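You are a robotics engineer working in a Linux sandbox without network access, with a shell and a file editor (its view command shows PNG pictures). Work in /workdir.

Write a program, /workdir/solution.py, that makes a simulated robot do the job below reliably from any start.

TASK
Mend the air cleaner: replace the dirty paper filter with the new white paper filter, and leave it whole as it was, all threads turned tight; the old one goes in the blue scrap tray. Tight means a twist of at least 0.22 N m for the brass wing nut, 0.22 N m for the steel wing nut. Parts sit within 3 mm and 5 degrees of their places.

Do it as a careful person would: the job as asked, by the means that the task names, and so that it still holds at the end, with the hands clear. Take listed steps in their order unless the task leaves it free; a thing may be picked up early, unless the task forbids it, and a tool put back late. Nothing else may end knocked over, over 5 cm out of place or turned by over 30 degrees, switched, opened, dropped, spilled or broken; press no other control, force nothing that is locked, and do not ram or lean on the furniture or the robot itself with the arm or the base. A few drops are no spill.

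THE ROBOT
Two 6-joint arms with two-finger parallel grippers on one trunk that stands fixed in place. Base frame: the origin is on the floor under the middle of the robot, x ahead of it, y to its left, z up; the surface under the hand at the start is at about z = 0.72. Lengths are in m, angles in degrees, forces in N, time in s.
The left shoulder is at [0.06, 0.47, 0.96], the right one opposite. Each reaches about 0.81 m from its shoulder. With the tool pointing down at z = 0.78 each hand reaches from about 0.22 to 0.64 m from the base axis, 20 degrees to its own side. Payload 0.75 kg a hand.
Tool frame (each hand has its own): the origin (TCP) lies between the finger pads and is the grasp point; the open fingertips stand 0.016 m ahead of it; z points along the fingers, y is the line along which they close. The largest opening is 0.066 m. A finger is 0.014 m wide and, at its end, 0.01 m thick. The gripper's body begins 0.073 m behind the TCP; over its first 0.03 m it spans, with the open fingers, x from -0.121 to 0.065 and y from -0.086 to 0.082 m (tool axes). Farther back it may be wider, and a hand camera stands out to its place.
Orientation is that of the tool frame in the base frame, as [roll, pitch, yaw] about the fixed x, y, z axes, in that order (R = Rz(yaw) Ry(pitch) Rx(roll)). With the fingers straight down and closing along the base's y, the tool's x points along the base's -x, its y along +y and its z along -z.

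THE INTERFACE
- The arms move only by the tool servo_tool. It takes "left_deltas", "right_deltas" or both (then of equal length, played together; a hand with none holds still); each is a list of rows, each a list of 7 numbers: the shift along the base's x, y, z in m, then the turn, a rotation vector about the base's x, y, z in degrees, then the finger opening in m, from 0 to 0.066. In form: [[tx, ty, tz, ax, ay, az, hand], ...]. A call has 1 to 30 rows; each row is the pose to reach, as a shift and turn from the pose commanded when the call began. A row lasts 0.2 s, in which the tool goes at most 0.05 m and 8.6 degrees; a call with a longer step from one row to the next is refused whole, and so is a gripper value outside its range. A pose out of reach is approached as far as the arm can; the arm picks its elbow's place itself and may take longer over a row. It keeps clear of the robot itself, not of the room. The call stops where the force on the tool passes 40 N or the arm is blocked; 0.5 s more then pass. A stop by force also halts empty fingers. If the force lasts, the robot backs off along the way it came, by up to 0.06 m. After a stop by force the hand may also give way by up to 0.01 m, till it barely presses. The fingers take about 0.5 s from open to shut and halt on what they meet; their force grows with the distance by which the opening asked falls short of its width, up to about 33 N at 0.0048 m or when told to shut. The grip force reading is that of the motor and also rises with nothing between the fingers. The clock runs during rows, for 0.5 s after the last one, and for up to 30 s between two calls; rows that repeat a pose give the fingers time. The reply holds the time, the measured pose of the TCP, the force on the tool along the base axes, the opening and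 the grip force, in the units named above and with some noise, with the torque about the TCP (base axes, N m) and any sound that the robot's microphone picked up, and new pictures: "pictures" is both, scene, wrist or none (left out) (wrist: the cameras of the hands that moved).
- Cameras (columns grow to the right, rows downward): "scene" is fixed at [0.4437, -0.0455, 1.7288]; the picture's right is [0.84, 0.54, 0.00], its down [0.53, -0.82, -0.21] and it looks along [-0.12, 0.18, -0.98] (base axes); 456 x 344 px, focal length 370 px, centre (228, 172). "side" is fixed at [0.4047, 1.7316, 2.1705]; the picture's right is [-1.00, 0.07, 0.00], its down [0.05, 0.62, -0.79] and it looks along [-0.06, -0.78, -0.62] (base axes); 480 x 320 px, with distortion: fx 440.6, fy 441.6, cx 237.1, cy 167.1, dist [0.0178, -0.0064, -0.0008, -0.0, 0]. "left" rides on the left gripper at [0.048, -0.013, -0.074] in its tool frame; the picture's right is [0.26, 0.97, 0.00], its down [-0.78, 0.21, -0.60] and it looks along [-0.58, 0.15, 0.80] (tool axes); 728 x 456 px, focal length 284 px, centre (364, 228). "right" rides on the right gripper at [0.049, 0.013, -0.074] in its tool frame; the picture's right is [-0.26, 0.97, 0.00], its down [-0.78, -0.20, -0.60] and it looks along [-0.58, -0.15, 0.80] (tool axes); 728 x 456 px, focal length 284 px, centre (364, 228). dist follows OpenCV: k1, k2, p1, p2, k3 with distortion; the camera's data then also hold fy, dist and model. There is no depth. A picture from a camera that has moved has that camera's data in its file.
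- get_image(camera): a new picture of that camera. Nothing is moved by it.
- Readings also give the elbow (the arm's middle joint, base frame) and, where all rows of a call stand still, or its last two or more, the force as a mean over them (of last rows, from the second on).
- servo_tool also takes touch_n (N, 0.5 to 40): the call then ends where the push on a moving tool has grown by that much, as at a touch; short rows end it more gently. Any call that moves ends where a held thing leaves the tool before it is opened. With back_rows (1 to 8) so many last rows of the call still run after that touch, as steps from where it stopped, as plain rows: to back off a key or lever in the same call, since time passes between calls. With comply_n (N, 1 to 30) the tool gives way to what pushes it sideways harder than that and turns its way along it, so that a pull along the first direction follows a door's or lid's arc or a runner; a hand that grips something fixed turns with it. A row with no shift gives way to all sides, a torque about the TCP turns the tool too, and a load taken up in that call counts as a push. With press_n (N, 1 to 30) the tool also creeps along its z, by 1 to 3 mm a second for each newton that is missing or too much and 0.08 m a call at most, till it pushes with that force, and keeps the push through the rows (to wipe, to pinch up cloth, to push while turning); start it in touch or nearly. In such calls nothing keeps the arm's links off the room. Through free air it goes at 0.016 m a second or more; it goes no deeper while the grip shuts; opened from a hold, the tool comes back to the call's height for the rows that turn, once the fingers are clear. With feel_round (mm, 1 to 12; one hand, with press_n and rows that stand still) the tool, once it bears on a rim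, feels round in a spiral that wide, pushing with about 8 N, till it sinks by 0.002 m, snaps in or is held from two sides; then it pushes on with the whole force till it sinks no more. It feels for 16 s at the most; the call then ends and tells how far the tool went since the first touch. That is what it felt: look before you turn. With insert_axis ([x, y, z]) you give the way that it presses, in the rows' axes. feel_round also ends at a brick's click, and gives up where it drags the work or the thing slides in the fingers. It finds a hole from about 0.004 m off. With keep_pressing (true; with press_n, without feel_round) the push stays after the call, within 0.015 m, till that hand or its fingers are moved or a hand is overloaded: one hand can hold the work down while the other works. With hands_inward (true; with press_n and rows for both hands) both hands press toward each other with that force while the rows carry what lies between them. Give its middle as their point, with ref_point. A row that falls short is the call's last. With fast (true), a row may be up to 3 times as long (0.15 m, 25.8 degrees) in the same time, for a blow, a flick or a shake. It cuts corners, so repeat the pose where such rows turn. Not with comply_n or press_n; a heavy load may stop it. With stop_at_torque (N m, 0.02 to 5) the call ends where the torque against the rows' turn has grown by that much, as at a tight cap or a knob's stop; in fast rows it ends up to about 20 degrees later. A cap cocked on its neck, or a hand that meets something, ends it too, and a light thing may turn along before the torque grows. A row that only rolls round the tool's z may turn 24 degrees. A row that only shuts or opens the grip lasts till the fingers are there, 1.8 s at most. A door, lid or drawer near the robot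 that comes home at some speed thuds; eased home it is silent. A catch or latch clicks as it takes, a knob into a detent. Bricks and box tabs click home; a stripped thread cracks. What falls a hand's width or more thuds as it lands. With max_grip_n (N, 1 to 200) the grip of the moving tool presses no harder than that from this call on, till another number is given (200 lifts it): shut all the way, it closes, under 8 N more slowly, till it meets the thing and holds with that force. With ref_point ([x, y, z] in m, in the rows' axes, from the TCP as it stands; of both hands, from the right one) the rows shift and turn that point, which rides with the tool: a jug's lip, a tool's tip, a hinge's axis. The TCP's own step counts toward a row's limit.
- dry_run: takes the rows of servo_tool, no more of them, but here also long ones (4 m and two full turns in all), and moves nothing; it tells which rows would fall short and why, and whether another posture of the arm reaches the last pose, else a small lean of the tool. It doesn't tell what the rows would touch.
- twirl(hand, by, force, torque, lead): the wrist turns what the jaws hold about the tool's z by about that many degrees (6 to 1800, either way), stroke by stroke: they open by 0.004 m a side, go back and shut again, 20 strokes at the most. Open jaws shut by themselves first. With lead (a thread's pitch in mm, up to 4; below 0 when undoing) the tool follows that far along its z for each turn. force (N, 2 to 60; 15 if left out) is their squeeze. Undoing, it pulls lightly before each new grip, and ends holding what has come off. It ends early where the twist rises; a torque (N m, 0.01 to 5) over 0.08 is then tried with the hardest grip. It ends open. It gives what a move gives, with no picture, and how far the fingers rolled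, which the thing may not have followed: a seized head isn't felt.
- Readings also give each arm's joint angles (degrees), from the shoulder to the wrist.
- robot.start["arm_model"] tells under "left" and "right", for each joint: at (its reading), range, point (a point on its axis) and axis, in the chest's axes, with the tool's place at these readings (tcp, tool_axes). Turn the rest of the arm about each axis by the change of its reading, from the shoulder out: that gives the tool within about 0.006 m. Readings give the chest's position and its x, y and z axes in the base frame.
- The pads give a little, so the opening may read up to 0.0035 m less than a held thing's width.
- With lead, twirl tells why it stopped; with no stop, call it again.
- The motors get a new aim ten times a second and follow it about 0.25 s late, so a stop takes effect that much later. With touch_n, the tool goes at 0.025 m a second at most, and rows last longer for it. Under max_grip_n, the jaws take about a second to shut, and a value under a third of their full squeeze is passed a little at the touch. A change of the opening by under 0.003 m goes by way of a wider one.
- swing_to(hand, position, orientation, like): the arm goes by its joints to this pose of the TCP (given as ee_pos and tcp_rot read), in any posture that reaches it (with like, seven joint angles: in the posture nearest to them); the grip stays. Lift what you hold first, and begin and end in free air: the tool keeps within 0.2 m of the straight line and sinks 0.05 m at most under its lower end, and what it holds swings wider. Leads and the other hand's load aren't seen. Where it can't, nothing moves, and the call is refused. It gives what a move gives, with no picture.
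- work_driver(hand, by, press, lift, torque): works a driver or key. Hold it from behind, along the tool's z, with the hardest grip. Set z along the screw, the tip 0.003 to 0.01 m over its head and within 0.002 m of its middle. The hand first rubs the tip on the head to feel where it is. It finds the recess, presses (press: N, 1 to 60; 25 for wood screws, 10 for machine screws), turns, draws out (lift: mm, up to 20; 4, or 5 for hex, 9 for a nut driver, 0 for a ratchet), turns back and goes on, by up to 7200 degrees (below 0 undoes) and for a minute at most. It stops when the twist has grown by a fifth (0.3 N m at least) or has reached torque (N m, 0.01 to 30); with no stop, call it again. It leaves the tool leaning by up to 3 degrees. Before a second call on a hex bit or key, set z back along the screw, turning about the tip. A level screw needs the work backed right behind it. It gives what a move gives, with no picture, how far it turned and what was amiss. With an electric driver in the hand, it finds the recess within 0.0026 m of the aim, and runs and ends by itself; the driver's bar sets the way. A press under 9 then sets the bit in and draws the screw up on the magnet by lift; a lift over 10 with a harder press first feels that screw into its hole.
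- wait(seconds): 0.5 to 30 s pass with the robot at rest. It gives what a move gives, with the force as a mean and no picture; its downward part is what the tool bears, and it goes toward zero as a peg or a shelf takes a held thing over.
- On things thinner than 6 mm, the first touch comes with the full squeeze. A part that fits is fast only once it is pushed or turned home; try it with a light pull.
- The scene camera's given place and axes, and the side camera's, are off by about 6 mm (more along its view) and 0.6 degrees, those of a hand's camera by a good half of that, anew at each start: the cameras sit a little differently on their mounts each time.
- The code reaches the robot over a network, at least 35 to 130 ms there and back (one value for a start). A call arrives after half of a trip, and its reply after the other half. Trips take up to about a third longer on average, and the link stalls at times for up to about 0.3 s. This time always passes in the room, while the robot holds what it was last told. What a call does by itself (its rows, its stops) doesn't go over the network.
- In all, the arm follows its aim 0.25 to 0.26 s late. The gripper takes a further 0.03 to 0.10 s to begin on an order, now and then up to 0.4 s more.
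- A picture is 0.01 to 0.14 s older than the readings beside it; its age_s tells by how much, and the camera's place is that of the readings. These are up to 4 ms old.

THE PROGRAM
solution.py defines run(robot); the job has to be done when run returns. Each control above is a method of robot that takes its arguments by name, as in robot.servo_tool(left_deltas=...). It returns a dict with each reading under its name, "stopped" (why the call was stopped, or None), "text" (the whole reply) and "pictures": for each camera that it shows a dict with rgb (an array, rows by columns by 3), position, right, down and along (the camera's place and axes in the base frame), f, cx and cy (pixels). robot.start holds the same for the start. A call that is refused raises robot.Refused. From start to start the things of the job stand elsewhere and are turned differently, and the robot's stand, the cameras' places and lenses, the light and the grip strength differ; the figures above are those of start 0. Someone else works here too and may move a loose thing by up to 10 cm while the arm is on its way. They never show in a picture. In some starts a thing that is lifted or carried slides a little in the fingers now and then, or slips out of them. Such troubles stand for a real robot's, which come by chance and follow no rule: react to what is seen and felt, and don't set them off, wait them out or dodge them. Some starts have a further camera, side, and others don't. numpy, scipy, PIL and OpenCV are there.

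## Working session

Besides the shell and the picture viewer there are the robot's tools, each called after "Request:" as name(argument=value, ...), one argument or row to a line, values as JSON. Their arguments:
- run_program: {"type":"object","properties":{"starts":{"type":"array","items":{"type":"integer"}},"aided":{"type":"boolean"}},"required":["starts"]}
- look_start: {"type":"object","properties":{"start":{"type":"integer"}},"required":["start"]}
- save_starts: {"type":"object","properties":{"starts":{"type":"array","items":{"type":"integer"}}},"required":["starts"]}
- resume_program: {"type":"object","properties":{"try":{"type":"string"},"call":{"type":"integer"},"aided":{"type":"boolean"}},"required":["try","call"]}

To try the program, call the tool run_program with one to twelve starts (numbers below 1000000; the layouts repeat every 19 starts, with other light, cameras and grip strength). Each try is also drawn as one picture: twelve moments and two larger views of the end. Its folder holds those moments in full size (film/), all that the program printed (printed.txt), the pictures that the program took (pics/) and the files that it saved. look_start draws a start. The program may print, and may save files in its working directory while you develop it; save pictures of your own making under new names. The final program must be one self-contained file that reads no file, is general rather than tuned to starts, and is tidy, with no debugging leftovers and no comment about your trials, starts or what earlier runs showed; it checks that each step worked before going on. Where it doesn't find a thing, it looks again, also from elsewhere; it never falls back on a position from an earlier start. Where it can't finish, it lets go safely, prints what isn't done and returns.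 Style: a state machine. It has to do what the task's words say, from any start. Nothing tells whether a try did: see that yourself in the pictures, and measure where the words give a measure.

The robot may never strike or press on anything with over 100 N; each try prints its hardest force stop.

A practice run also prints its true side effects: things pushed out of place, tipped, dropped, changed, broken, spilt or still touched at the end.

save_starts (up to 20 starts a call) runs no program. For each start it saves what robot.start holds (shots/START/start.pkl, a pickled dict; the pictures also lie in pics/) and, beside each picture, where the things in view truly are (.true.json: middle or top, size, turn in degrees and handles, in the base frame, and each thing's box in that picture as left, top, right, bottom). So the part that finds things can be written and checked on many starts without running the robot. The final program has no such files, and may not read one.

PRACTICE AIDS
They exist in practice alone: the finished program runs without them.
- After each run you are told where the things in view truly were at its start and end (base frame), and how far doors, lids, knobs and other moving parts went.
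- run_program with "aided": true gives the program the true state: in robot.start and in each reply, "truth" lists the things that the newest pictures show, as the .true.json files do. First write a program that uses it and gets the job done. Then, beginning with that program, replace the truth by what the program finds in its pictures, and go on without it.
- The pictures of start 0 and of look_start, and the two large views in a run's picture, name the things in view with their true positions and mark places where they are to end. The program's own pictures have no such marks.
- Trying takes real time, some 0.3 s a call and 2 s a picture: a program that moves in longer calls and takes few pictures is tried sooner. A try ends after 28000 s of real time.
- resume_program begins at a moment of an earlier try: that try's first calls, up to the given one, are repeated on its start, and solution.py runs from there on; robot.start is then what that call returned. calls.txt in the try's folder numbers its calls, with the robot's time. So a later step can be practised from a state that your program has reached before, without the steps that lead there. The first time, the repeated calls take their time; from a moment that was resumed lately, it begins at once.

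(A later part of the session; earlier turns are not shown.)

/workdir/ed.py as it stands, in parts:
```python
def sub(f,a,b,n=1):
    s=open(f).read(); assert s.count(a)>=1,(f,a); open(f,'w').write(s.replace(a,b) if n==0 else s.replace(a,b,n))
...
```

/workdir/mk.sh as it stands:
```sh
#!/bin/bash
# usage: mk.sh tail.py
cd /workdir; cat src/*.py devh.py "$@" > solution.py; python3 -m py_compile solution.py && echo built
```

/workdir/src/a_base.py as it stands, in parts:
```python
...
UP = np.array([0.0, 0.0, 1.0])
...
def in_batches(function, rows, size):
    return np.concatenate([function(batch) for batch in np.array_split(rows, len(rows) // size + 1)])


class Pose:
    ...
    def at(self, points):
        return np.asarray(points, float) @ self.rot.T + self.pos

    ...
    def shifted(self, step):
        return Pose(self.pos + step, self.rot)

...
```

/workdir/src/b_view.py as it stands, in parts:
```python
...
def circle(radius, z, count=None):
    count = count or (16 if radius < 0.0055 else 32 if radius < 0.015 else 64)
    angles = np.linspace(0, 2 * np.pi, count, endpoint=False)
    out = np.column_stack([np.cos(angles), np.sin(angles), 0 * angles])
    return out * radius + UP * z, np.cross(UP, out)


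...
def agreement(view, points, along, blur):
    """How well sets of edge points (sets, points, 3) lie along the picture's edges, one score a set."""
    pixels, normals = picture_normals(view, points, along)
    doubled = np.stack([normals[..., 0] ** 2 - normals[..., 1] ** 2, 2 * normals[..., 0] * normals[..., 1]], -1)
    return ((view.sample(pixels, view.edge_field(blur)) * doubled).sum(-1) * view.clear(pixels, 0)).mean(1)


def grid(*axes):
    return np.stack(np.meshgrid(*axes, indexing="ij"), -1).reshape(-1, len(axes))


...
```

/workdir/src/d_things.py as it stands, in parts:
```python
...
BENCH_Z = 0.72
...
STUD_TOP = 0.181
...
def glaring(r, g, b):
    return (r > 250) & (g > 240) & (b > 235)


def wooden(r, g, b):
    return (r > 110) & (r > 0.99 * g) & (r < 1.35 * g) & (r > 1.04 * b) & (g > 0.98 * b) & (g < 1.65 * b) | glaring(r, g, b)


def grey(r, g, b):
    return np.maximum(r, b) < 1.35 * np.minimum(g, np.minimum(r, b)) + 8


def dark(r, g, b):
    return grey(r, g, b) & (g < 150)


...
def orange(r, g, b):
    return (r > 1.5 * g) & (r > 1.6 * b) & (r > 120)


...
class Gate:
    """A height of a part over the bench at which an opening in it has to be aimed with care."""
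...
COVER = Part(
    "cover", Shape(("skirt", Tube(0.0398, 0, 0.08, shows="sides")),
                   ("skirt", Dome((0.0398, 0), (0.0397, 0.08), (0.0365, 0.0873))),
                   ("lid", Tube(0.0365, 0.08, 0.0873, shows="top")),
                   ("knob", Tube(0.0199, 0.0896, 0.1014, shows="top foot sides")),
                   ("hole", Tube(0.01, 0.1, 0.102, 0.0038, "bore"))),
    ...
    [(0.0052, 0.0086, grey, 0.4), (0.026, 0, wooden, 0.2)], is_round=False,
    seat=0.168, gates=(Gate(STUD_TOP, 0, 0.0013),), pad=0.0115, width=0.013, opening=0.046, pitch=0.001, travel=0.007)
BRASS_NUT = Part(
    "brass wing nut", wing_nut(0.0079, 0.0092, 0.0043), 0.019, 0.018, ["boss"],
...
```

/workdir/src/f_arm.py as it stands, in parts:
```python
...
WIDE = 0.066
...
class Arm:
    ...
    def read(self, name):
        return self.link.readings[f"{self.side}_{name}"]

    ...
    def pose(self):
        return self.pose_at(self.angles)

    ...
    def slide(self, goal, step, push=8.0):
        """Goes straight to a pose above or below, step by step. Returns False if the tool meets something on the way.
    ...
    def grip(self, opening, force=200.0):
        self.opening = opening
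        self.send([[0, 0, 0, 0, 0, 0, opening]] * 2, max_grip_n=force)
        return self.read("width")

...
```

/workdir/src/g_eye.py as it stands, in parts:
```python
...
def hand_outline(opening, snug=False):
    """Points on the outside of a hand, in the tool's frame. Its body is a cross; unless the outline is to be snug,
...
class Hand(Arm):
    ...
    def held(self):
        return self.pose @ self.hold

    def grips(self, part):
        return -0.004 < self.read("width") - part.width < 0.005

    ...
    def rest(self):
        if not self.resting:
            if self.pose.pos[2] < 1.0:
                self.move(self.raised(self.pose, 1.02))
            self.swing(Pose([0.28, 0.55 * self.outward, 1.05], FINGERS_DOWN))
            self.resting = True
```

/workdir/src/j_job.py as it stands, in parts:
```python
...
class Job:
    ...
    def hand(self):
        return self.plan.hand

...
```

View /workdir/tmp/a.png

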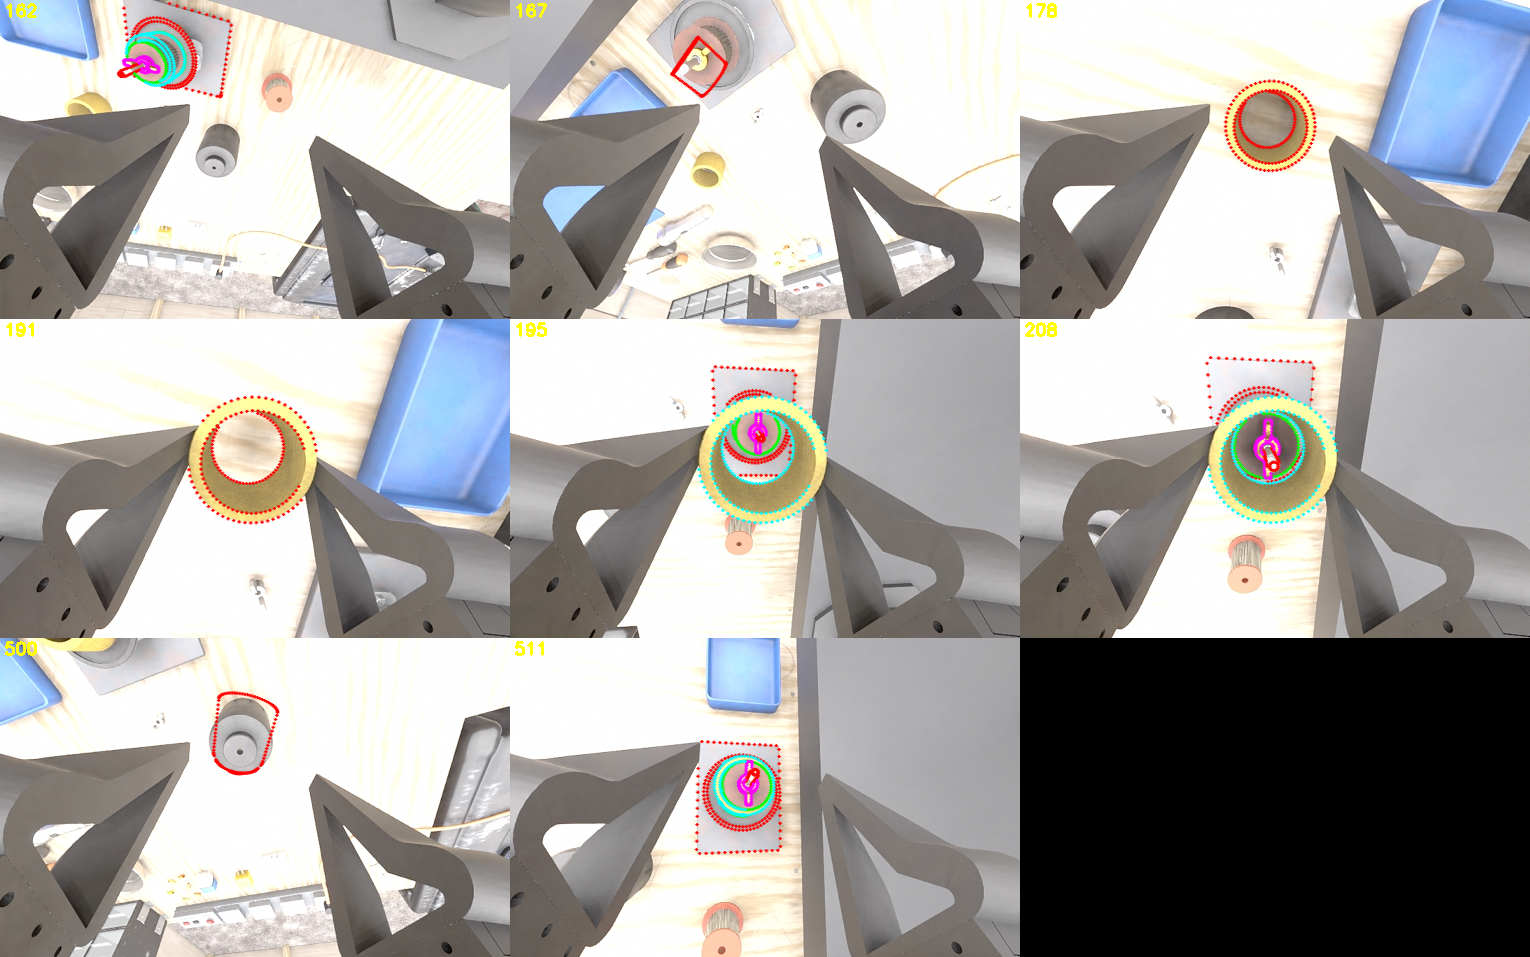

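```bash
cd /workdir && cat ed.py && python3 - <<'E'
from ed import *
sub(D,'''    return grey(r, g, b) & (g < 150)''','''    return grey(r, g, b) & ((g < 150) | ~wooden(r, g, b))''')
sub(D,'''    return (r > 1.5 * g) & (r > 1.6 * b) & (r > 120)''','''    return ((r > 1.5 * g) | (r > 250) & (g < 220)) & (r > 1.55 * b) & (r > 120)''')
sub(D,'''    return (r > 110) & (r > 0.99 * g) & (r < 1.35 * g) & (r > 1.04 * b) & (g > 0.98 * b) & (g < 1.65 * b) | glaring(r, g, b)''','''    warm = (r > 0.99 * g) & (r < 1.35 * g) & (r > 1.04 * b) & (g > 0.98 * b) & (g < 1.65 * b)
    return warm & (r > 110) | glaring(r, g, b)''')
E
awk 'length>120{print FILENAME": "FNR": "$0}' src/*.py; python3 -m pyflakes --version 2>&1 | head -1
```

```text
def sub(f,a,b,n=1):
    s=open(f).read(); assert s.count(a)>=1,(f,a); open(f,'w').write(s.replace(a,b) if n==0 else s.replace(a,b,n))
def between(f,a,b,new):
    s=open(f).read(); i=s.index(a); k=s.index(b,i) if b else len(s); open(f,'w').write(s[:i]+new+s[k:])
A,B,C,D,F,G,H,I,J=['src/'+n+'.py' for n in 'a_base b_view c_fingers d_things f_arm g_eye h_world i_plan j_job'.split()]
src/b_view.py: 318:     scores = in_batches(lambda batch: agreement(view, (points - centre) @ batch + centre, along @ batch, blur), turns, 300)
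src/d_things.py: 142:     seat=0.126, gates=(Gate(STUD_TOP, 0, 0.0022),), pad=0.0115, width=0.0147, opening=0.046, pitch=0.00125, travel=0.0078)
src/g_eye.py: 21:     body = grid([-0.121, -0.1, -0.08, -0.06, -0.04, -0.02, 0, 0.02, 0.04, 0.065], np.linspace(-0.086, 0.086, 9), [-0.068])
src/g_eye.py: 59:         return self.part is not None and (self.grips(self.part) or self.part.pitch and 0.0018 < self.read("width") < 0.0042)
src/i_plan.py: 103:         leans = (35, 25, -45, 40, -52, 50, -60, 60, -70, 70, -77) + (85, 100, -100, 115, -115, 130, -130) * (part is not COVER)
src/j_job.py: 190:                 points = np.vstack([points, tool.at(hand_outline(part.opening)), spot + circle(part.radius + 0.02, 0, 16)[0]])
src/j_job.py: 393:         """Takes the held part up or down through a gate, feeling round it if need be. Returns whether it got through."""
src/j_job.py: 527:                 if not (hand.has_part and hand.slide(hand.pose.shifted(UP * (BENCH_Z - 0.02 - hand.held.pos[2])), 0.008)):
python3.13: No module named pyflakes
```

```bash
cd /workdir && python3 - <<'E'
from ed import *
sub(B,'''    scores = in_batches(lambda batch: agreement(view, (points - centre) @ batch + centre, along @ batch, blur), turns, 300)''',
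'''    arms = points - centre
    scores = in_batches(lambda batch: agreement(view, arms @ batch + centre, along @ batch, blur), turns, 300)''')
sub(D,'''    seat=0.168, gates=(Gate(STUD_TOP, 0, 0.0013),), pad=0.0115, width=0.013, opening=0.046, pitch=0.001, travel=0.007)''',
'''    seat=0.168, gates=(Gate(STUD_TOP, 0, 0.0013),), pad=0.0115, width=0.013, opening=0.046,
    pitch=0.001, travel=0.007)''')
sub(D,'''    seat=0.126, gates=(Gate(STUD_TOP, 0, 0.0022),), pad=0.0115, width=0.0147, opening=0.046, pitch=0.00125, travel=0.0078)''',
'''    seat=0.126, gates=(Gate(STUD_TOP, 0, 0.0022),), pad=0.0115, width=0.0147, opening=0.046,
    pitch=0.00125, travel=0.0078)''')
sub(G,'''grid([-0.121, -0.1, -0.08, -0.06, -0.04, -0.02, 0, 0.02, 0.04, 0.065], np.linspace(-0.086, 0.086, 9), [-0.068])''',
'''grid([-0.121, *np.linspace(-0.1, 0.04, 8), 0.065], np.linspace(-0.086, 0.086, 9), [-0.068])''')
sub(G,'''        return self.part is not None and (self.grips(self.part) or self.part.pitch and 0.0018 < self.read("width") < 0.0042)''',
'''        part = self.part
        return part is not None and (self.grips(part) or not part.is_round and 0.0018 < self.read("width") < 0.0042)''')
sub(I,'''        leans = (35, 25, -45, 40, -52, 50, -60, 60, -70, 70, -77) + (85, 100, -100, 115, -115, 130, -130) * (part is not COVER)
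''','''        leans = [35, 25, -45, 40, -52, 50, -60, 60, -70, 70, -77]
        if part is not COVER:
            leans += [85, 100, -100, 115, -115, 130, -130]
''')
sub(J,'''                points = np.vstack([points, tool.at(hand_outline(part.opening)), spot + circle(part.radius + 0.02, 0, 16)[0]])''',
'''                round_it = spot + circle(part.radius + 0.02, 0, 16)[0]
                points = np.vstack([points, tool.at(hand_outline(part.opening)), round_it])''')
sub(J,'''feeling round it if need be. Returns whether it got through."""''','''feeling round it if need be. Returns whether it passed."""''')
sub(J,'''                if not (hand.has_part and hand.slide(hand.pose.shifted(UP * (BENCH_Z - 0.02 - hand.held.pos[2])), 0.008)):
                    hand.part = None
                    hand.grip(WIDE)
                    hand.rest()
''','''                if hand.has_part and hand.slide(hand.pose.shifted(UP * (BENCH_Z - 0.02 - hand.held.pos[2])), 0.008):
                    continue
                hand.part = None
                hand.grip(WIDE)
                hand.rest()
''')
E
awk 'length>120{print FILENAME": "FNR": "$0}' src/*.py; ./mk.sh t/dev.py; cat tq.sh tr.sh; df -h /workdir | tail -1; du -sh runs
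```

```text
built
#!/bin/bash
# compact trace: truth lines reduced to the parts on the stud
cd /workdir; ./tr.sh $1 $2 $3 400 | grep -v ' turn False' | python3 -c "
import sys,re
for l in sys.stdin:
    l=l.rstrip()
    if l.startswith(' T '):
        k=[x.strip() for x in l[3:].split('|') if '@' in x]
        if k and '$4'!='n': print('    T',' | '.join(k))
    else: print(re.sub(r'site \[.*?\] y\S+ sag \[.*?\] ','',l).replace('array','')[:200])"
#!/bin/bash
# tr.sh run from to [width]
cd /workdir; awk -v a=${2:-0} -v b=${3:-99999} '{n=($1=="==")?$2:$1; if (n ~ /^[0-9]+$/) cur=n+0; if (cur>=a && cur<=b) print}' runs/$1*/trace.txt | sed 's/  */ /g; s/\[ /[/g; s/ \]/]/g' | cut -c1-${4:-230}
/dev/vda        252G  7.7G   74G  10% /
5.9G	runs
```

Request:
run_program(
  starts=[39,72,87,146,147,139,150,142],
  aided=true,
)

```text
start 39: the program ran to its end; ended at 1268 s after 664 calls; force stops 0; side effects: none; picture: runs/043_start39/film.png
truly, at the start (base frame, m): white paper filter middle [0.279, 0.331, 0.75], turned -74.0 degrees; air cleaner cover middle [0.255, 0.15, 0.837], turned -90.0 degrees; steel wing nut middle [0.255, 0.15, 0.897], turned -90.0 degrees; scrap top [0.25, -0.05, 0.724], turned -90.0 degrees; blue scrap tray middle [0.25, -0.05, 0.735], turned -90.0 degrees; air cleaner base middle [0.255, 0.15, 0.81], turned -90.0 degrees; torch middle [0.495, -0.18, 0.742], turned -90.0 degrees
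truly, at the end (base frame, m): white paper filter middle [0.256, 0.149, 0.816], turned -74.0 degrees; air cleaner cover middle [0.255, 0.148, 0.837], turned -89.0 degrees; steel wing nut middle [0.256, 0.149, 0.897], turned 67.0 degrees; dirty paper filter middle [0.251, -0.048, 0.754], turned -127.0 degrees; scrap top [0.25, -0.05, 0.724], turned -90.0 degrees; microfibre cloth middle [0.29, -0.371, 0.723]; tape measure middle [0.56, -0.59, 0.753], turned -80.0 degrees; nut driver middle [0.54, -0.4, 0.735], turned -92.0 degrees
664 the air cleaner is mended

start 72: the program ran to its end; ended at 1317 s after 702 calls; force stops 0; side effects: none; picture: runs/043_start72/film.png
truly, at the start (base frame, m): white paper filter middle [0.438, 0.326, 0.75], turned 83.0 degrees; air cleaner cover middle [0.455, 0.1, 0.837], turned -90.0 degrees; steel wing nut middle [0.455, 0.1, 0.897], turned -90.0 degrees; scrap top [0.45, -0.1, 0.724], turned -90.0 degrees; blue scrap tray middle [0.45, -0.1, 0.735], turned -90.0 degrees; air cleaner base middle [0.455, 0.1, 0.81], turned -90.0 degrees
truly, at the end (base frame, m): white paper filter middle [0.457, 0.1, 0.816], turned 59.0 degrees; air cleaner cover middle [0.457, 0.099, 0.837], turned -100.0 degrees; steel wing nut middle [0.456, 0.1, 0.897], turned 78.0 degrees; dirty paper filter middle [0.44, -0.104, 0.754], turned -59.0 degrees; scrap top [0.45, -0.1, 0.724], turned -90.0 degrees; microfibre cloth middle [0.49, -0.421, 0.723]
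702 the air cleaner is mended

start 87: the program ran to its end; ended at 1294 s after 707 calls; force stops 0; side effects: none; picture: runs/043_start87/film.png
truly, at the start (base frame, m): white paper filter middle [0.324, 0.256, 0.75], turned 7.0 degrees; air cleaner cover middle [0.355, 0.05, 0.837], turned -90.0 degrees; steel wing nut middle [0.355, 0.05, 0.897], turned -90.0 degrees; scrap top [0.35, -0.15, 0.724], turned -90.0 degrees; air cleaner base middle [0.355, 0.05, 0.81], turned -90.0 degrees; blue scrap tray middle [0.35, -0.15, 0.735], turned -90.0 degrees
truly, at the end (base frame, m): white paper filter middle [0.358, 0.048, 0.816], turned 14.0 degrees; air cleaner cover middle [0.358, 0.047, 0.837], turned -89.0 degrees; steel wing nut middle [0.358, 0.048, 0.897], turned -113.0 degrees; dirty paper filter middle [0.349, -0.15, 0.754], turned -103.0 degrees; scrap top [0.35, -0.15, 0.724], turned -90.0 degrees; microfibre cloth middle [0.39, -0.471, 0.723]
327 PICK_UP: the new filter has been moved
707 the air cleaner is mended

start 146: the program ran to its end; ended at 1438 s after 747 calls; force stops 0; side effects: none; picture: runs/043_start146/film.png
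truly, at the start (base frame, m): white paper filter middle [0.363, 0.135, 0.75], turned 26.0 degrees; air cleaner cover middle [0.428, -0.067, 0.837], turned -45.0 degrees; steel wing nut middle [0.428, -0.067, 0.897], turned -45.0 degrees; scrap top [0.566, -0.212, 0.724], turned -45.0 degrees; air cleaner base middle [0.428, -0.067, 0.81], turned -45.0 degrees; blue scrap tray middle [0.566, -0.212, 0.735], turned -45.0 degrees
truly, at the end (base frame, m): white paper filter middle [0.429, -0.066, 0.816], turned 22.0 degrees; air cleaner cover middle [0.43, -0.066, 0.837], turned -45.0 degrees; steel wing nut middle [0.429, -0.066, 0.897], turned 168.0 degrees; dirty paper filter middle [0.569, -0.211, 0.754], turned -21.0 degrees; scrap top [0.566, -0.212, 0.724], turned -45.0 degrees; roll of black tape middle [0.332, 0.76, 0.723], turned -45.0 degrees
truly, parts that move: pliers jaw turns from 0 (shut) to 32 (open) degrees: 0 at the start, 0 to 0 on the way, 0 at the end
333 PUT_ON: the cleaner is not where it was
336 PUT_ON: the cleaner is not where it was
747 the air cleaner is mended

start 147: the program ran to its end; ended at 1799 s after 950 calls; force stops 0; side effects: none; picture: runs/043_start147/film.png
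truly, at the start (base frame, m): white paper filter middle [0.472, 0.217, 0.75], turned -150.0 degrees; air cleaner cover middle [0.455, -0.05, 0.837], turned -90.0 degrees; steel wing nut middle [0.455, -0.05, 0.897], turned -90.0 degrees; scrap top [0.45, -0.25, 0.724], turned -90.0 degrees; air cleaner base middle [0.455, -0.05, 0.81], turned -90.0 degrees; blue scrap tray middle [0.45, -0.25, 0.735], turned -90.0 degrees
truly, at the end (base frame, m): white paper filter middle [0.454, -0.051, 0.816], turned -173.0 degrees; air cleaner cover middle [0.454, -0.051, 0.837], turned -86.0 degrees; steel wing nut middle [0.543, 0.012, 0.726], turned 32.0 degrees; dirty paper filter middle [0.452, -0.249, 0.754], turned -102.0 degrees; scrap top [0.451, -0.249, 0.724], turned -90.0 degrees; microfibre cloth middle [0.49, -0.571, 0.723]
truly, parts that move: top left small parts cabinet drawer slides from 0 (shut) to 125 (open) mm: 0 at the start, 0 to 0 on the way, 0 at the end; second left small parts cabinet drawer slides from 0 (shut) to 125 (open) mm: 0 at the start, 0 to 0 on the way, 0 at the end; third left small parts cabinet drawer slides from 0 (shut) to 125 (open) mm: 0 at the start, 0 to 0 on the way, 0 at the end
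61 UNSCREW: the steel wing nut jams
98 UNSCREW: the fingers did not close on the steel wing nut as they should
149 SURVEY: the steel wing nut is not to be seen
594 PICK_UP: the fingers do not get down beside the foam sleeve
763 PICK_UP: the steel wing nut has been moved
798 CHOOSE: no hand can take the steel wing nut to its next place
837 CHOOSE: no hand can take the steel wing nut to its next place
872 CHOOSE: no hand can take the steel wing nut to its next place
907 CHOOSE: no hand can take the steel wing nut to its next place
946 CHOOSE: no hand can take the steel wing nut to its next place
950 not done: steel wing nut

start 139: the program ran to its end; ended at 1150 s after 659 calls; force stops 0; side effects: none; picture: runs/043_start139/film.png
truly, at the start (base frame, m): white paper filter middle [0.361, 0.213, 0.75], turned -24.0 degrees; air cleaner cover middle [0.405, -0.05, 0.837], turned -90.0 degrees; steel wing nut middle [0.405, -0.05, 0.897], turned -90.0 degrees; scrap top [0.4, -0.25, 0.724], turned -90.0 degrees; blue scrap tray middle [0.4, -0.25, 0.735], turned -90.0 degrees; air cleaner base middle [0.405, -0.05, 0.81], turned -90.0 degrees; torch middle [0.645, -0.38, 0.742], turned -90.0 degrees
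truly, at the end (base frame, m): white paper filter middle [0.406, -0.049, 0.816], turned -38.0 degrees; yellow foam sleeve middle [0.407, -0.048, 0.812], turned -90.0 degrees; brass wing nut middle [0.406, -0.05, 0.855], turned 27.0 degrees; air cleaner cover middle [0.407, -0.049, 0.837], turned -85.0 degrees; steel wing nut middle [0.406, -0.05, 0.897], turned -171.0 degrees; dirty paper filter middle [0.402, -0.249, 0.754], turned -107.0 degrees; scrap top [0.4, -0.25, 0.724], turned -90.0 degrees; microfibre cloth middle [0.441, -0.571, 0.723]
659 the air cleaner is mended

start 150: the program ran to its end; ended at 1303 s after 751 calls; force stops 0; side effects: none; picture: runs/043_start150/film.png
truly, at the start (base frame, m): white paper filter middle [0.339, 0.23, 0.75], turned -105.0 degrees; air cleaner cover middle [0.405, 0.0, 0.837], turned -90.0 degrees; steel wing nut middle [0.405, 0.0, 0.897], turned -90.0 degrees; scrap top [0.4, -0.2, 0.724], turned -90.0 degrees; air cleaner base middle [0.405, 0.0, 0.81], turned -90.0 degrees; blue scrap tray middle [0.4, -0.2, 0.735], turned -90.0 degrees
truly, at the end (base frame, m): white paper filter middle [0.41, -0.006, 0.816], turned -125.0 degrees; air cleaner cover middle [0.411, -0.006, 0.837], turned -86.0 degrees; steel wing nut middle [0.41, -0.006, 0.897], turned -9.0 degrees; dirty paper filter middle [0.4, -0.197, 0.754], turned -102.0 degrees; scrap top [0.4, -0.2, 0.724], turned -90.0 degrees; microfibre cloth middle [0.441, -0.521, 0.723]
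751 the air cleaner is mended

start 142: the program ran to its end; ended at 1267 s after 694 calls; force stops 0; side effects: none; picture: runs/043_start142/film.png
truly, at the start (base frame, m): white paper filter middle [0.396, 0.347, 0.75], turned 94.0 degrees; air cleaner cover middle [0.405, 0.15, 0.837], turned -90.0 degrees; steel wing nut middle [0.405, 0.15, 0.897], turned -90.0 degrees; scrap top [0.4, -0.05, 0.724], turned -90.0 degrees; blue scrap tray middle [0.4, -0.05, 0.735], turned -90.0 degrees; air cleaner base middle [0.405, 0.15, 0.81], turned -90.0 degrees
truly, at the end (base frame, m): white paper filter middle [0.409, 0.149, 0.816], turned 82.0 degrees; air cleaner cover middle [0.409, 0.149, 0.837], turned -90.0 degrees; steel wing nut middle [0.408, 0.149, 0.897], turned 99.0 degrees; dirty paper filter middle [0.402, -0.049, 0.754], turned -59.0 degrees; scrap top [0.4, -0.05, 0.724], turned -90.0 degrees; microfibre cloth middle [0.441, -0.371, 0.723]
694 the air cleaner is mended
```

```bash
cd /workdir && ./tr.sh 043_start147 0 200 260
```

```text
== 0 SURVEY sim 0 real 0
 5 inspect ok site [447.8 -50.3 719.7] y-88.0 sag [-3.2 0.9 0.] cover[0.3 -0.1 66.2] steel[-0.2 0.1 167.8] 0.89 1.0 0.84 0.93 0.96 0.96 c0.9 s0.95
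 T steel@[0 0] z168 t0 y-90.0 | cover@[0 0] z66 t0 | white [472 217] z0 t0 | base [0.455, -0.05] y-90.0
 10 inspect ok site [447.9 -56.3 718.3] y-92.4 sag [-1.3 2.3 0.] cover[0.5 0. 65.5] steel[-0.7 -0.6 169.7] 1.0 0.8 0.86 0.9 0.9 c0.87 s0.91
 T steel@[0 0] z168 t0 y-90.0 | cover@[0 0] z66 t0 | white [472 217] z0 t0 | base [0.455, -0.05] y-90.0
 14 loose left at [477.8 211.5 720.] (array([471.3, 211.7, 715.8]), array([0.01, -0. , 1.])) 0.93
 14 search new filter (array([471.3, 211.7, 715.8]), array([0.01, -0. , 1.]), 0) T white [472 217] z0 t0 | base [0.455, -0.05] y-90.0
== 14 CHOOSE sim 34 real 77
 plan right lean 0 take 47 None leave 18 [0.58 -0.305 0.72]
== 14 GRASP steel wing nut sim 34 real 78
 18 inspect ok site [454.3 -49.8 722.6] y-88.7 sag [-2.5 1. 0.] cover[-0.1 0. 65.4] steel[-0.6 0.3 166.2] 0.86 0.98 0.98 c0.94 s0.92
 T steel@[0 0] z168 t0 y-90.0 | cover@[0 0] z66 t0 | white [472 217] z0 t0 | base [0.455, -0.05] y-90.0
 20 inspect ok site [454.7 -50.4 721.8] y-88.3 sag [-2.6 1. 0.] cover[-0. 0. 65.7] steel[-0.2 0. 167.8] 0.95 0.99 0.99 c0.95 s0.9
 T steel@[0 0] z168 t0 y-90.0 | cover@[0 0] z66 t0 | white [472 217] z0 t0 | base [0.455, -0.05] y-90.0
 22 inspect ok site [454.7 -50.2 721.3] y-88.1 sag [-2.7 1. 0.] cover[-0. 0. 65.8] steel[-0.5 0.1 167.3] 0.97 0.97 0.97 c0.98 s0.89
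 T steel@[0 0] z168 t0 y-90.0 | cover@[0 0] z66 t0 | white [472 217] z0 t0 | base [0.455, -0.05] y-90.0
 22 trim 0 rounds left [0. 0.9 0.3]
 24 slide True off [-0.4 0.3 -1.7] F [13.5, 13.4, 0.2]
 29 trim 5 rounds left [0.4 0.1 0.3]
 30 grip (0, 200.0) w 0.0137 f 31.3
== 31 UNSCREW steel wing nut sim 64 real 123
 32 turn False roll -89.6 tw -0.09 w 0.0137 at [-0.2 -0. 188.1] F [-3.3, -3.5, 0.1]
 34 turn False roll -89.3 tw -0.07 w 0.0136 at [1. -0.9 189.9] F [7.3, 7.2, 6.4]
 36 turn False roll -89.3 tw -0.07 w 0.0138 at [0.1 -0.1 189.5] F [-2.6, -1.0, 1.8]
 38 turn False roll -89.1 tw -0.05 w 0.0137 at [0.1 -0.2 190.7] F [-7.8, -6.7, 0.4]
 40 turn False roll -89.0 tw -0.06 w 0.0127 at [0.1 -0. 188.6] F [1.0, 1.4, 1.8]
 42 turn False roll -89.3 tw -0.05 w 0.0127 at [0.4 -0.4 187.6] F [-15.9, -16.6, -2.0]
 44 turn False roll -89.4 tw -0.07 w 0.0127 at [0.3 -0.1 188.4] F [-3.9, -3.7, -0.3]
 46 turn False roll -89.1 tw -0.05 w 0.0127 at [-0.1 -0.2 187.8] F [-16.3, -16.3, -3.6]
 48 turn False roll -89.1 tw -0.05 w 0.0127 at [0.6 -0.6 189.1] F [-3.5, -3.7, 0.9]
 50 turn False roll -89.6 tw -0.11 w 0.0127 at [0.6 -0.6 189.8] F [-16.8, -18.0, -2.4]
 52 turn False roll -89.1 tw -0.05 w 0.0127 at [0.1 -0. 185.6] F [-11.1, -9.7, -6.0]
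 54 turn False roll -89.2 tw -0.06 w 0.0126 at [0.2 0.3 190.1] F [0.7, 1.2, 0.2]
 56 turn False roll -89.4 tw 0.01 w 0.0126 at [0.4 -0. 184.6] F [9.1, 8.9, 0.1]
 58 turn False roll -89.1 tw -0.02 w 0.0126 at [0.6 -0. 190.] F [12.4, 12.1, 2.7]
 60 turn True roll 73.8 tw -0.01 w 0.0135 at [-0.8 0.1 188.3] F [12.8, 13.1, 8.1]
 61 turn True roll 64.9 tw -0.37 w 0.0145 at [-0.9 -0.2 188.2] F [-13.1, -11.8, 0.4]
UNSCREW: the steel wing nut jams
== 61 RECOVER steel wing nut sim 159 real 303
 63 grip (0.046,) w 0.0463 f 0.0
== 64 SURVEY steel wing nut sim 163 real 308
 69 inspect ok site [447.5 -49.7 720.7] y-85.2 sag [-3.1 1.2 0.] cover[0.1 0.1 65.8] steel[-0.7 0.2 172.5] 0.84 0.92 0.92 c0.89 s0.96
 T steel@[0 0] z174 t0 y127.0 | cover@[0 0] z66 t0 | white [472 217] z0 t0 | base [0.454, -0.05] y-87.0
 69 bears steel wing nut True [-0.3 -0. 5.] 0.92 s0.96
== 69 CHOOSE steel wing nut sim 171 real 320
 plan right lean 0 take 47 None leave 21 [0.58 -0.275 0.72]
== 69 GRASP steel wing nut sim 171 real 321
 71 inspect ok site [453. -49.7 722.5] y-84.8 sag [-2.4 0.9 0.] cover[-0.1 0.3 65.9] steel[-0.5 -0.4 171.9] 0.92 1.0 1.0 c0.95 s0.91
 T steel@[0 0] z174 t0 y127.0 | cover@[0 0] z66 t0 | white [472 217] z0 t0 | base [0.454, -0.05] y-87.0
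 73 inspect ok site [453.3 -50. 721.5] y-84.9 sag [-2.6 0.9 0.] cover[-0. 0.3 66.] steel[-0.5 -0.5 172.3] 0.95 1.0 1.0 c0.96 s0.9
 T steel@[0 0] z174 t0 y127.0 | cover@[0 0] z66 t0 | white [472 217] z0 t0 | base [0.454, -0.05] y-87.0
 75 inspect ok site [453.4 -49.9 721.3] y-84.9 sag [-2.6 0.9 0.] cover[0. 0.3 66.1] steel[-0.5 -0.6 172.7] 0.96 1.0 1.0 c0.97 s0.85
 T steel@[0 0] z174 t0 y127.0 | cover@[0 0] z66 t0 | white [472 217] z0 t0 | base [0.454, -0.05] y-87.0
 75 trim 0 rounds left [0. 0.2 0.]
 77 slide True off [0. -1.2 -3.2] F [17.2, 17.7, 1.2]
 80 trim 3 rounds left [0.9 0.3 0.1]
 81 grip (0, 200.0) w 0.0135 f 31.0
== 82 UNSCREW steel wing nut sim 200 real 364
 83 turn False roll -89.6 tw -0.02 w 0.0135 at [0.3 -0.2 193.3] F [-6.8, -6.8, -1.7]
 85 turn False roll -89.6 tw -0.04 w 0.0134 at [0.9 -0.9 192.5] F [-11.1, -12.2, -0.1]
 87 turn True roll 75.5 tw -0.18 w 0.0137 at [0.7 -0.8 196.4] F [-13.3, -11.4, -6.7]
 88 turn False roll -90.0 tw 0.02 w 0.0126 at [1.4 -0. 203.7] F [0.4, -0.6, 2.4]
 90 grip (0.046,) w 0.046 f 0.0
 91 trim 1 rounds left [0.6 0.2 0.5]
 92 grip (0, 200.0) w 0.0053 f 30.7
 93 grip (0.046,) w 0.0462 f 0.0
 94 trim 1 rounds left [0.3 0.7 0.2]
 95 grip (0, 200.0) w 0.0054 f 31.1
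 96 grip (0.046,) w 0.046 f 0.1
 97 trim 1 rounds left [0.6 0.1 0.]
 98 grip (0, 200.0) w 0.0051 f 30.8
UNSCREW: the fingers did not close on the steel wing nut as they should
== 98 RECOVER steel wing nut sim 235 real 411
 100 grip (0.046,) w 0.0468 f 0.0
== 101 SURVEY steel wing nut sim 239 real 416
 106 inspect ok site [448.1 -49.6 720.4] y-84.3 sag [-3.2 1. 0.] cover[0.5 0.6 66.5] steel[0. 0. 168.] 0.83 0.91 0.91 c0.92 s0.32!
 T steel [543 12] z-5 t122 y32.0 | cover@[1 0] z66 t0 | white [472 217] z0 t0 | base [0.454, -0.05] y-86.0
 106 bears steel wing nut False 0.92 s0.31!
 107 inspect ok site [448. -49.8 720.] y-84.4 sag [-3.1 1. 0.] cover[0.6 0.5 66.6] 0.92 0.93 0.93 c0.92
 T steel [543 12] z-5 t122 y32.0 | cover@[1 0] z66 t0 | white [472 217] z0 t0 | base [0.454, -0.05] y-86.0
 112 inspect ok site [447.4 -56.1 718.5] y-88.6 sag [-1.3 2.3 0.] cover[-0.3 0.4 66.3] steel[0. 0. 168.] 0.8 0.91 0.91 c0.87 s0.29!
 T steel [543 12] z-5 t122 y32.0 | cover@[1 0] z66 t0 | white [472 217] z0 t0 | base [0.454, -0.05] y-86.0
 112 bears steel wing nut False 0.89 s0.33!
 113 inspect ok site [447.3 -56.4 718.7] y-88.7 sag [-1.5 2.2 0.] cover[-0.6 0.4 66.3] 0.87 0.9 0.9 c0.86
 T steel [543 12] z-5 t122 y32.0 | cover@[1 0] z66 t0 | white [472 217] z0 t0 | base [0.454, -0.05] y-86.0
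 118 loose right at [508.3 -119.4 720.] (array([426.6, -136.2, 709.4]), array([0., -0., 1.])) 0.63 0.38 0.68 0.53 0.6 0.69
 120 loose right at [398.1 -129.2 720.] (array([467.3, -79.4, 726.2]), array([0., 0., 1.])) 0.42 0.68 0.6 0.51 0.62 0.47
 124 loose left at [383. 4.5 720.] (array([458.1, -32.2, 711.1]), array([-0., 0., 1.])) 0.47 0.37 0.43 0.42 0.6 0.4
 126 loose left at [536.6 3.9 720.] (array([491.6, -59.4, 710.7]), array([-0., -0., 1.])) 0.42 0.56 0.58 0.29 0.57 0.62
 130 loose right at [699. -399.8 720.] (array([706.1, -428.9, 737.9]), array([-0., -0., 1.])) 0.33 0.45 0.5 0.49 0.56 0.4
 132 loose right at [447.3 -56.4 718.7] (array([390.2, -47.3, 710.1]), array([-0., 0., 1.])) 0.5 0.55 0.59 0.55 0.58 0.61
 137 loose left at [508.3 -119.4 720.] (array([553.6, -158.9, 715.1]), array([0., 0., 1.])) 0.3 0.26 0.54 0.38 0.35 0.33
 139 loose left at [398.1 -129.2 720.] (array([438.2, -82.7, 720.2]), array([0., 0., 1.])) 0.38 0.44 0.31 0.42 0.59 0.42
 143 loose right at [383. 4.5 720.] (array([298. , -38.6, 726.8]), array([0., 0., 1.])) 0.41 0.51 0.48 0.45 0.62 0.68
 145 loose right at [536.6 3.9 720.] (array([549.4, 12.2, 709.8]), array([-0.01, 0. , 1.])) 0.58 0.5 0.26 0.38 0.23 0.5
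 149 loose left at [447.3 -56.4 718.7] (array([439.9, -27.5, 710.]), array([-0., 0., 1.])) 0.46 0.57 0.28 0.37 0.46 0.39
 149 search steel wing nut TROUBLE T steel [543 12] z-5 t122 y32.0 | base [0.454, -0.05] y-86.0
SURVEY: the steel wing nut is not to be seen
== 149 RECOVER steel wing nut sim 347 real 573
== 149 SURVEY steel wing nut sim 347 real 573
 154 inspect ok site [447.6 -49.9 720.1] y-84.5 sag [-3.2 1.2 0.] cover[0.5 0.5 66.5] steel[0. 0. 168.] 0.84 0.93 0.93 c0.94 s0.35!
 T steel [543 12] z-5 t122 y32.0 | cover@[1 0] z66 t0 | white [472 217] z0 t0 | base [0.454, -0.05] y-86.0
 154 bears steel wing nut False 0.93 s0.4!
 155 inspect ok site [447.8 -50.1 720.3] y-84.5 sag [-3.1 1.1 0.] cover[0.7 0.5 66.6] 0.94 0.95 0.95 c0.93
 T steel [543 12] z-5 t122 y32.0 | cover@[1 0] z66 t0 | white [472 217] z0 t0 | base [0.454, -0.05] y-86.0
 160 inspect ok site [447.6 -56.6 718.4] y-88.7 sag [-1.4 2.2 0.] cover[-0.9 0.2 67.1] steel[0. 0. 168.] 0.78 0.79 0.79 0.89 0.89 c0.87 s0.29!
 T steel [543 12] z-5 t122 y32.0 | cover@[1 0] z66 t0 | white [472 217] z0 t0 | base [0.454, -0.05] y-86.0
 160 bears steel wing nut False 0.88 s0.37!
 161 inspect ok site [447.6 -57.1 718.5] y-88.7 sag [-1.5 2.1 0.] cover[-1.1 0.2 67.1] 0.88 0.9 0.9 c0.87
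 T steel [543 12] z-5 t122 y32.0 | cover@[1 0] z66 t0 | white [472 217] z0 t0 | base [0.454, -0.05] y-86.0
 166 loose right at [385. 0. 720.] (array([320.8, 4.9, 719.3]), array([0., -0., 1.])) 0.51 0.5 0.48 0.78 0.59 0.59
 168 loose right at [398.8 -131.2 720.] (array([466.2, -76.8, 708.4]), array([-0., -0., 1.])) 0.76 0.46 0.44 0.52 0.58 0.5
 170 loose right at [506.7 -123.3 720.] (array([454.3, -77.6, 708.5]), array([0., 0., 1.])) 0.77 0.4 0.62 0.5 0.26 0.52
 174 loose left at [536.7 2.1 720.] (array([491.6, -52.6, 740.6]), array([-0., -0., 1.])) 0.5 0.46 0.51 0.34 0.44 0.57
 178 loose right at [305.3 -8.2 720.] (array([388.2, -46.2, 712.2]), array([0., -0., 1.])) 0.47 0.47 0.54 0.5 0.43 0.57
 180 loose right at [447.6 -57.1 718.5] (array([513.2, -21.4, 740.2]), array([0., 0., 1.])) 0.36 0.57 0.6 0.55 0.64 0.54
 180 search steel wing nut (array([320.8, 4.9, 719.3]), array([0., -0., 1.]), -74) T steel [543 12] z-5 t122 y32.0 | base [0.454, -0.05] y-86.0
== 180 CHOOSE steel wing nut sim 419 real 679
 plan right lean 20 take -158 None leave 167 [0.61 -0.35 0.72]
== 180 GRASP cover sim 419 real 680
 183 inspect ok site [453.7 -53.6 719.2] y-84.9 sag [-2.4 0.5 0.] cover[-0.9 0.4 66.7] 0.66 0.87 0.87 0.87 c0.88
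 T steel [543 12] z-5 t122 y32.0 | cover@[1 0] z66 t0 | white [472 217] z0 t0 | base [0.454, -0.05] y-86.0
 185 inspect ok site [454.1 -54.3 719.4] y-85.1 sag [-2.4 0.5 0.] cover[-0.9 0.3 66.5] 0.91 0.9 0.9 c0.92
 T steel [543 12] z-5 t122 y32.0 | cover@[1 0] z66 t0 | white [472 217] z0 t0 | base [0.454, -0.05] y-86.0
 187 inspect ok site [453.9 -54.3 719.4] y-85.2 sag [-2.3 0.5 0.] cover[-0.8 0.2 66.5] 0.86 0.85 0.85 c0.88
 T steel [543 12] z-5 t122 y32.0 | cover@[1 0] z66 t0 | white [472 217] z0 t0 | base [0.454, -0.05] y-86.0
 188 trim 1 rounds left [1.4 0.8 0.1]
 190 slide True off [-0.6 -1.1 -1.2] F [1.6, 2.1, 2.6]
 191 trim 1 rounds left [1.5 0.2 0.5]
 192 grip (0, 200.0) w 0.0377 f 31.2
== 193 LIFT_OFF cover sim 444 real 710
 194 inspect ok site [453.2 -53.6 719.6] y-85.3 sag [-1.9 0.4 0.] dirty[0. 0. 66.] brass[0. 0. 126.] foam [0. 0. 70.] HELD [-1.7 0.1 65.8] tilt [0.6 0.5] hold [-34.5 -1.2 100.6] H0.84/2 1.0 1.0 1.0 d0.0! b0.0! f0.0!
 T steel [543 12] z-5 t122 y32.0 | brass@[0 0] z126 t0 y-86.0 | cover@[1 1] z66 t0 | white [472 217] z0 t0 | base [0.454, -0.05] y-86.0
```

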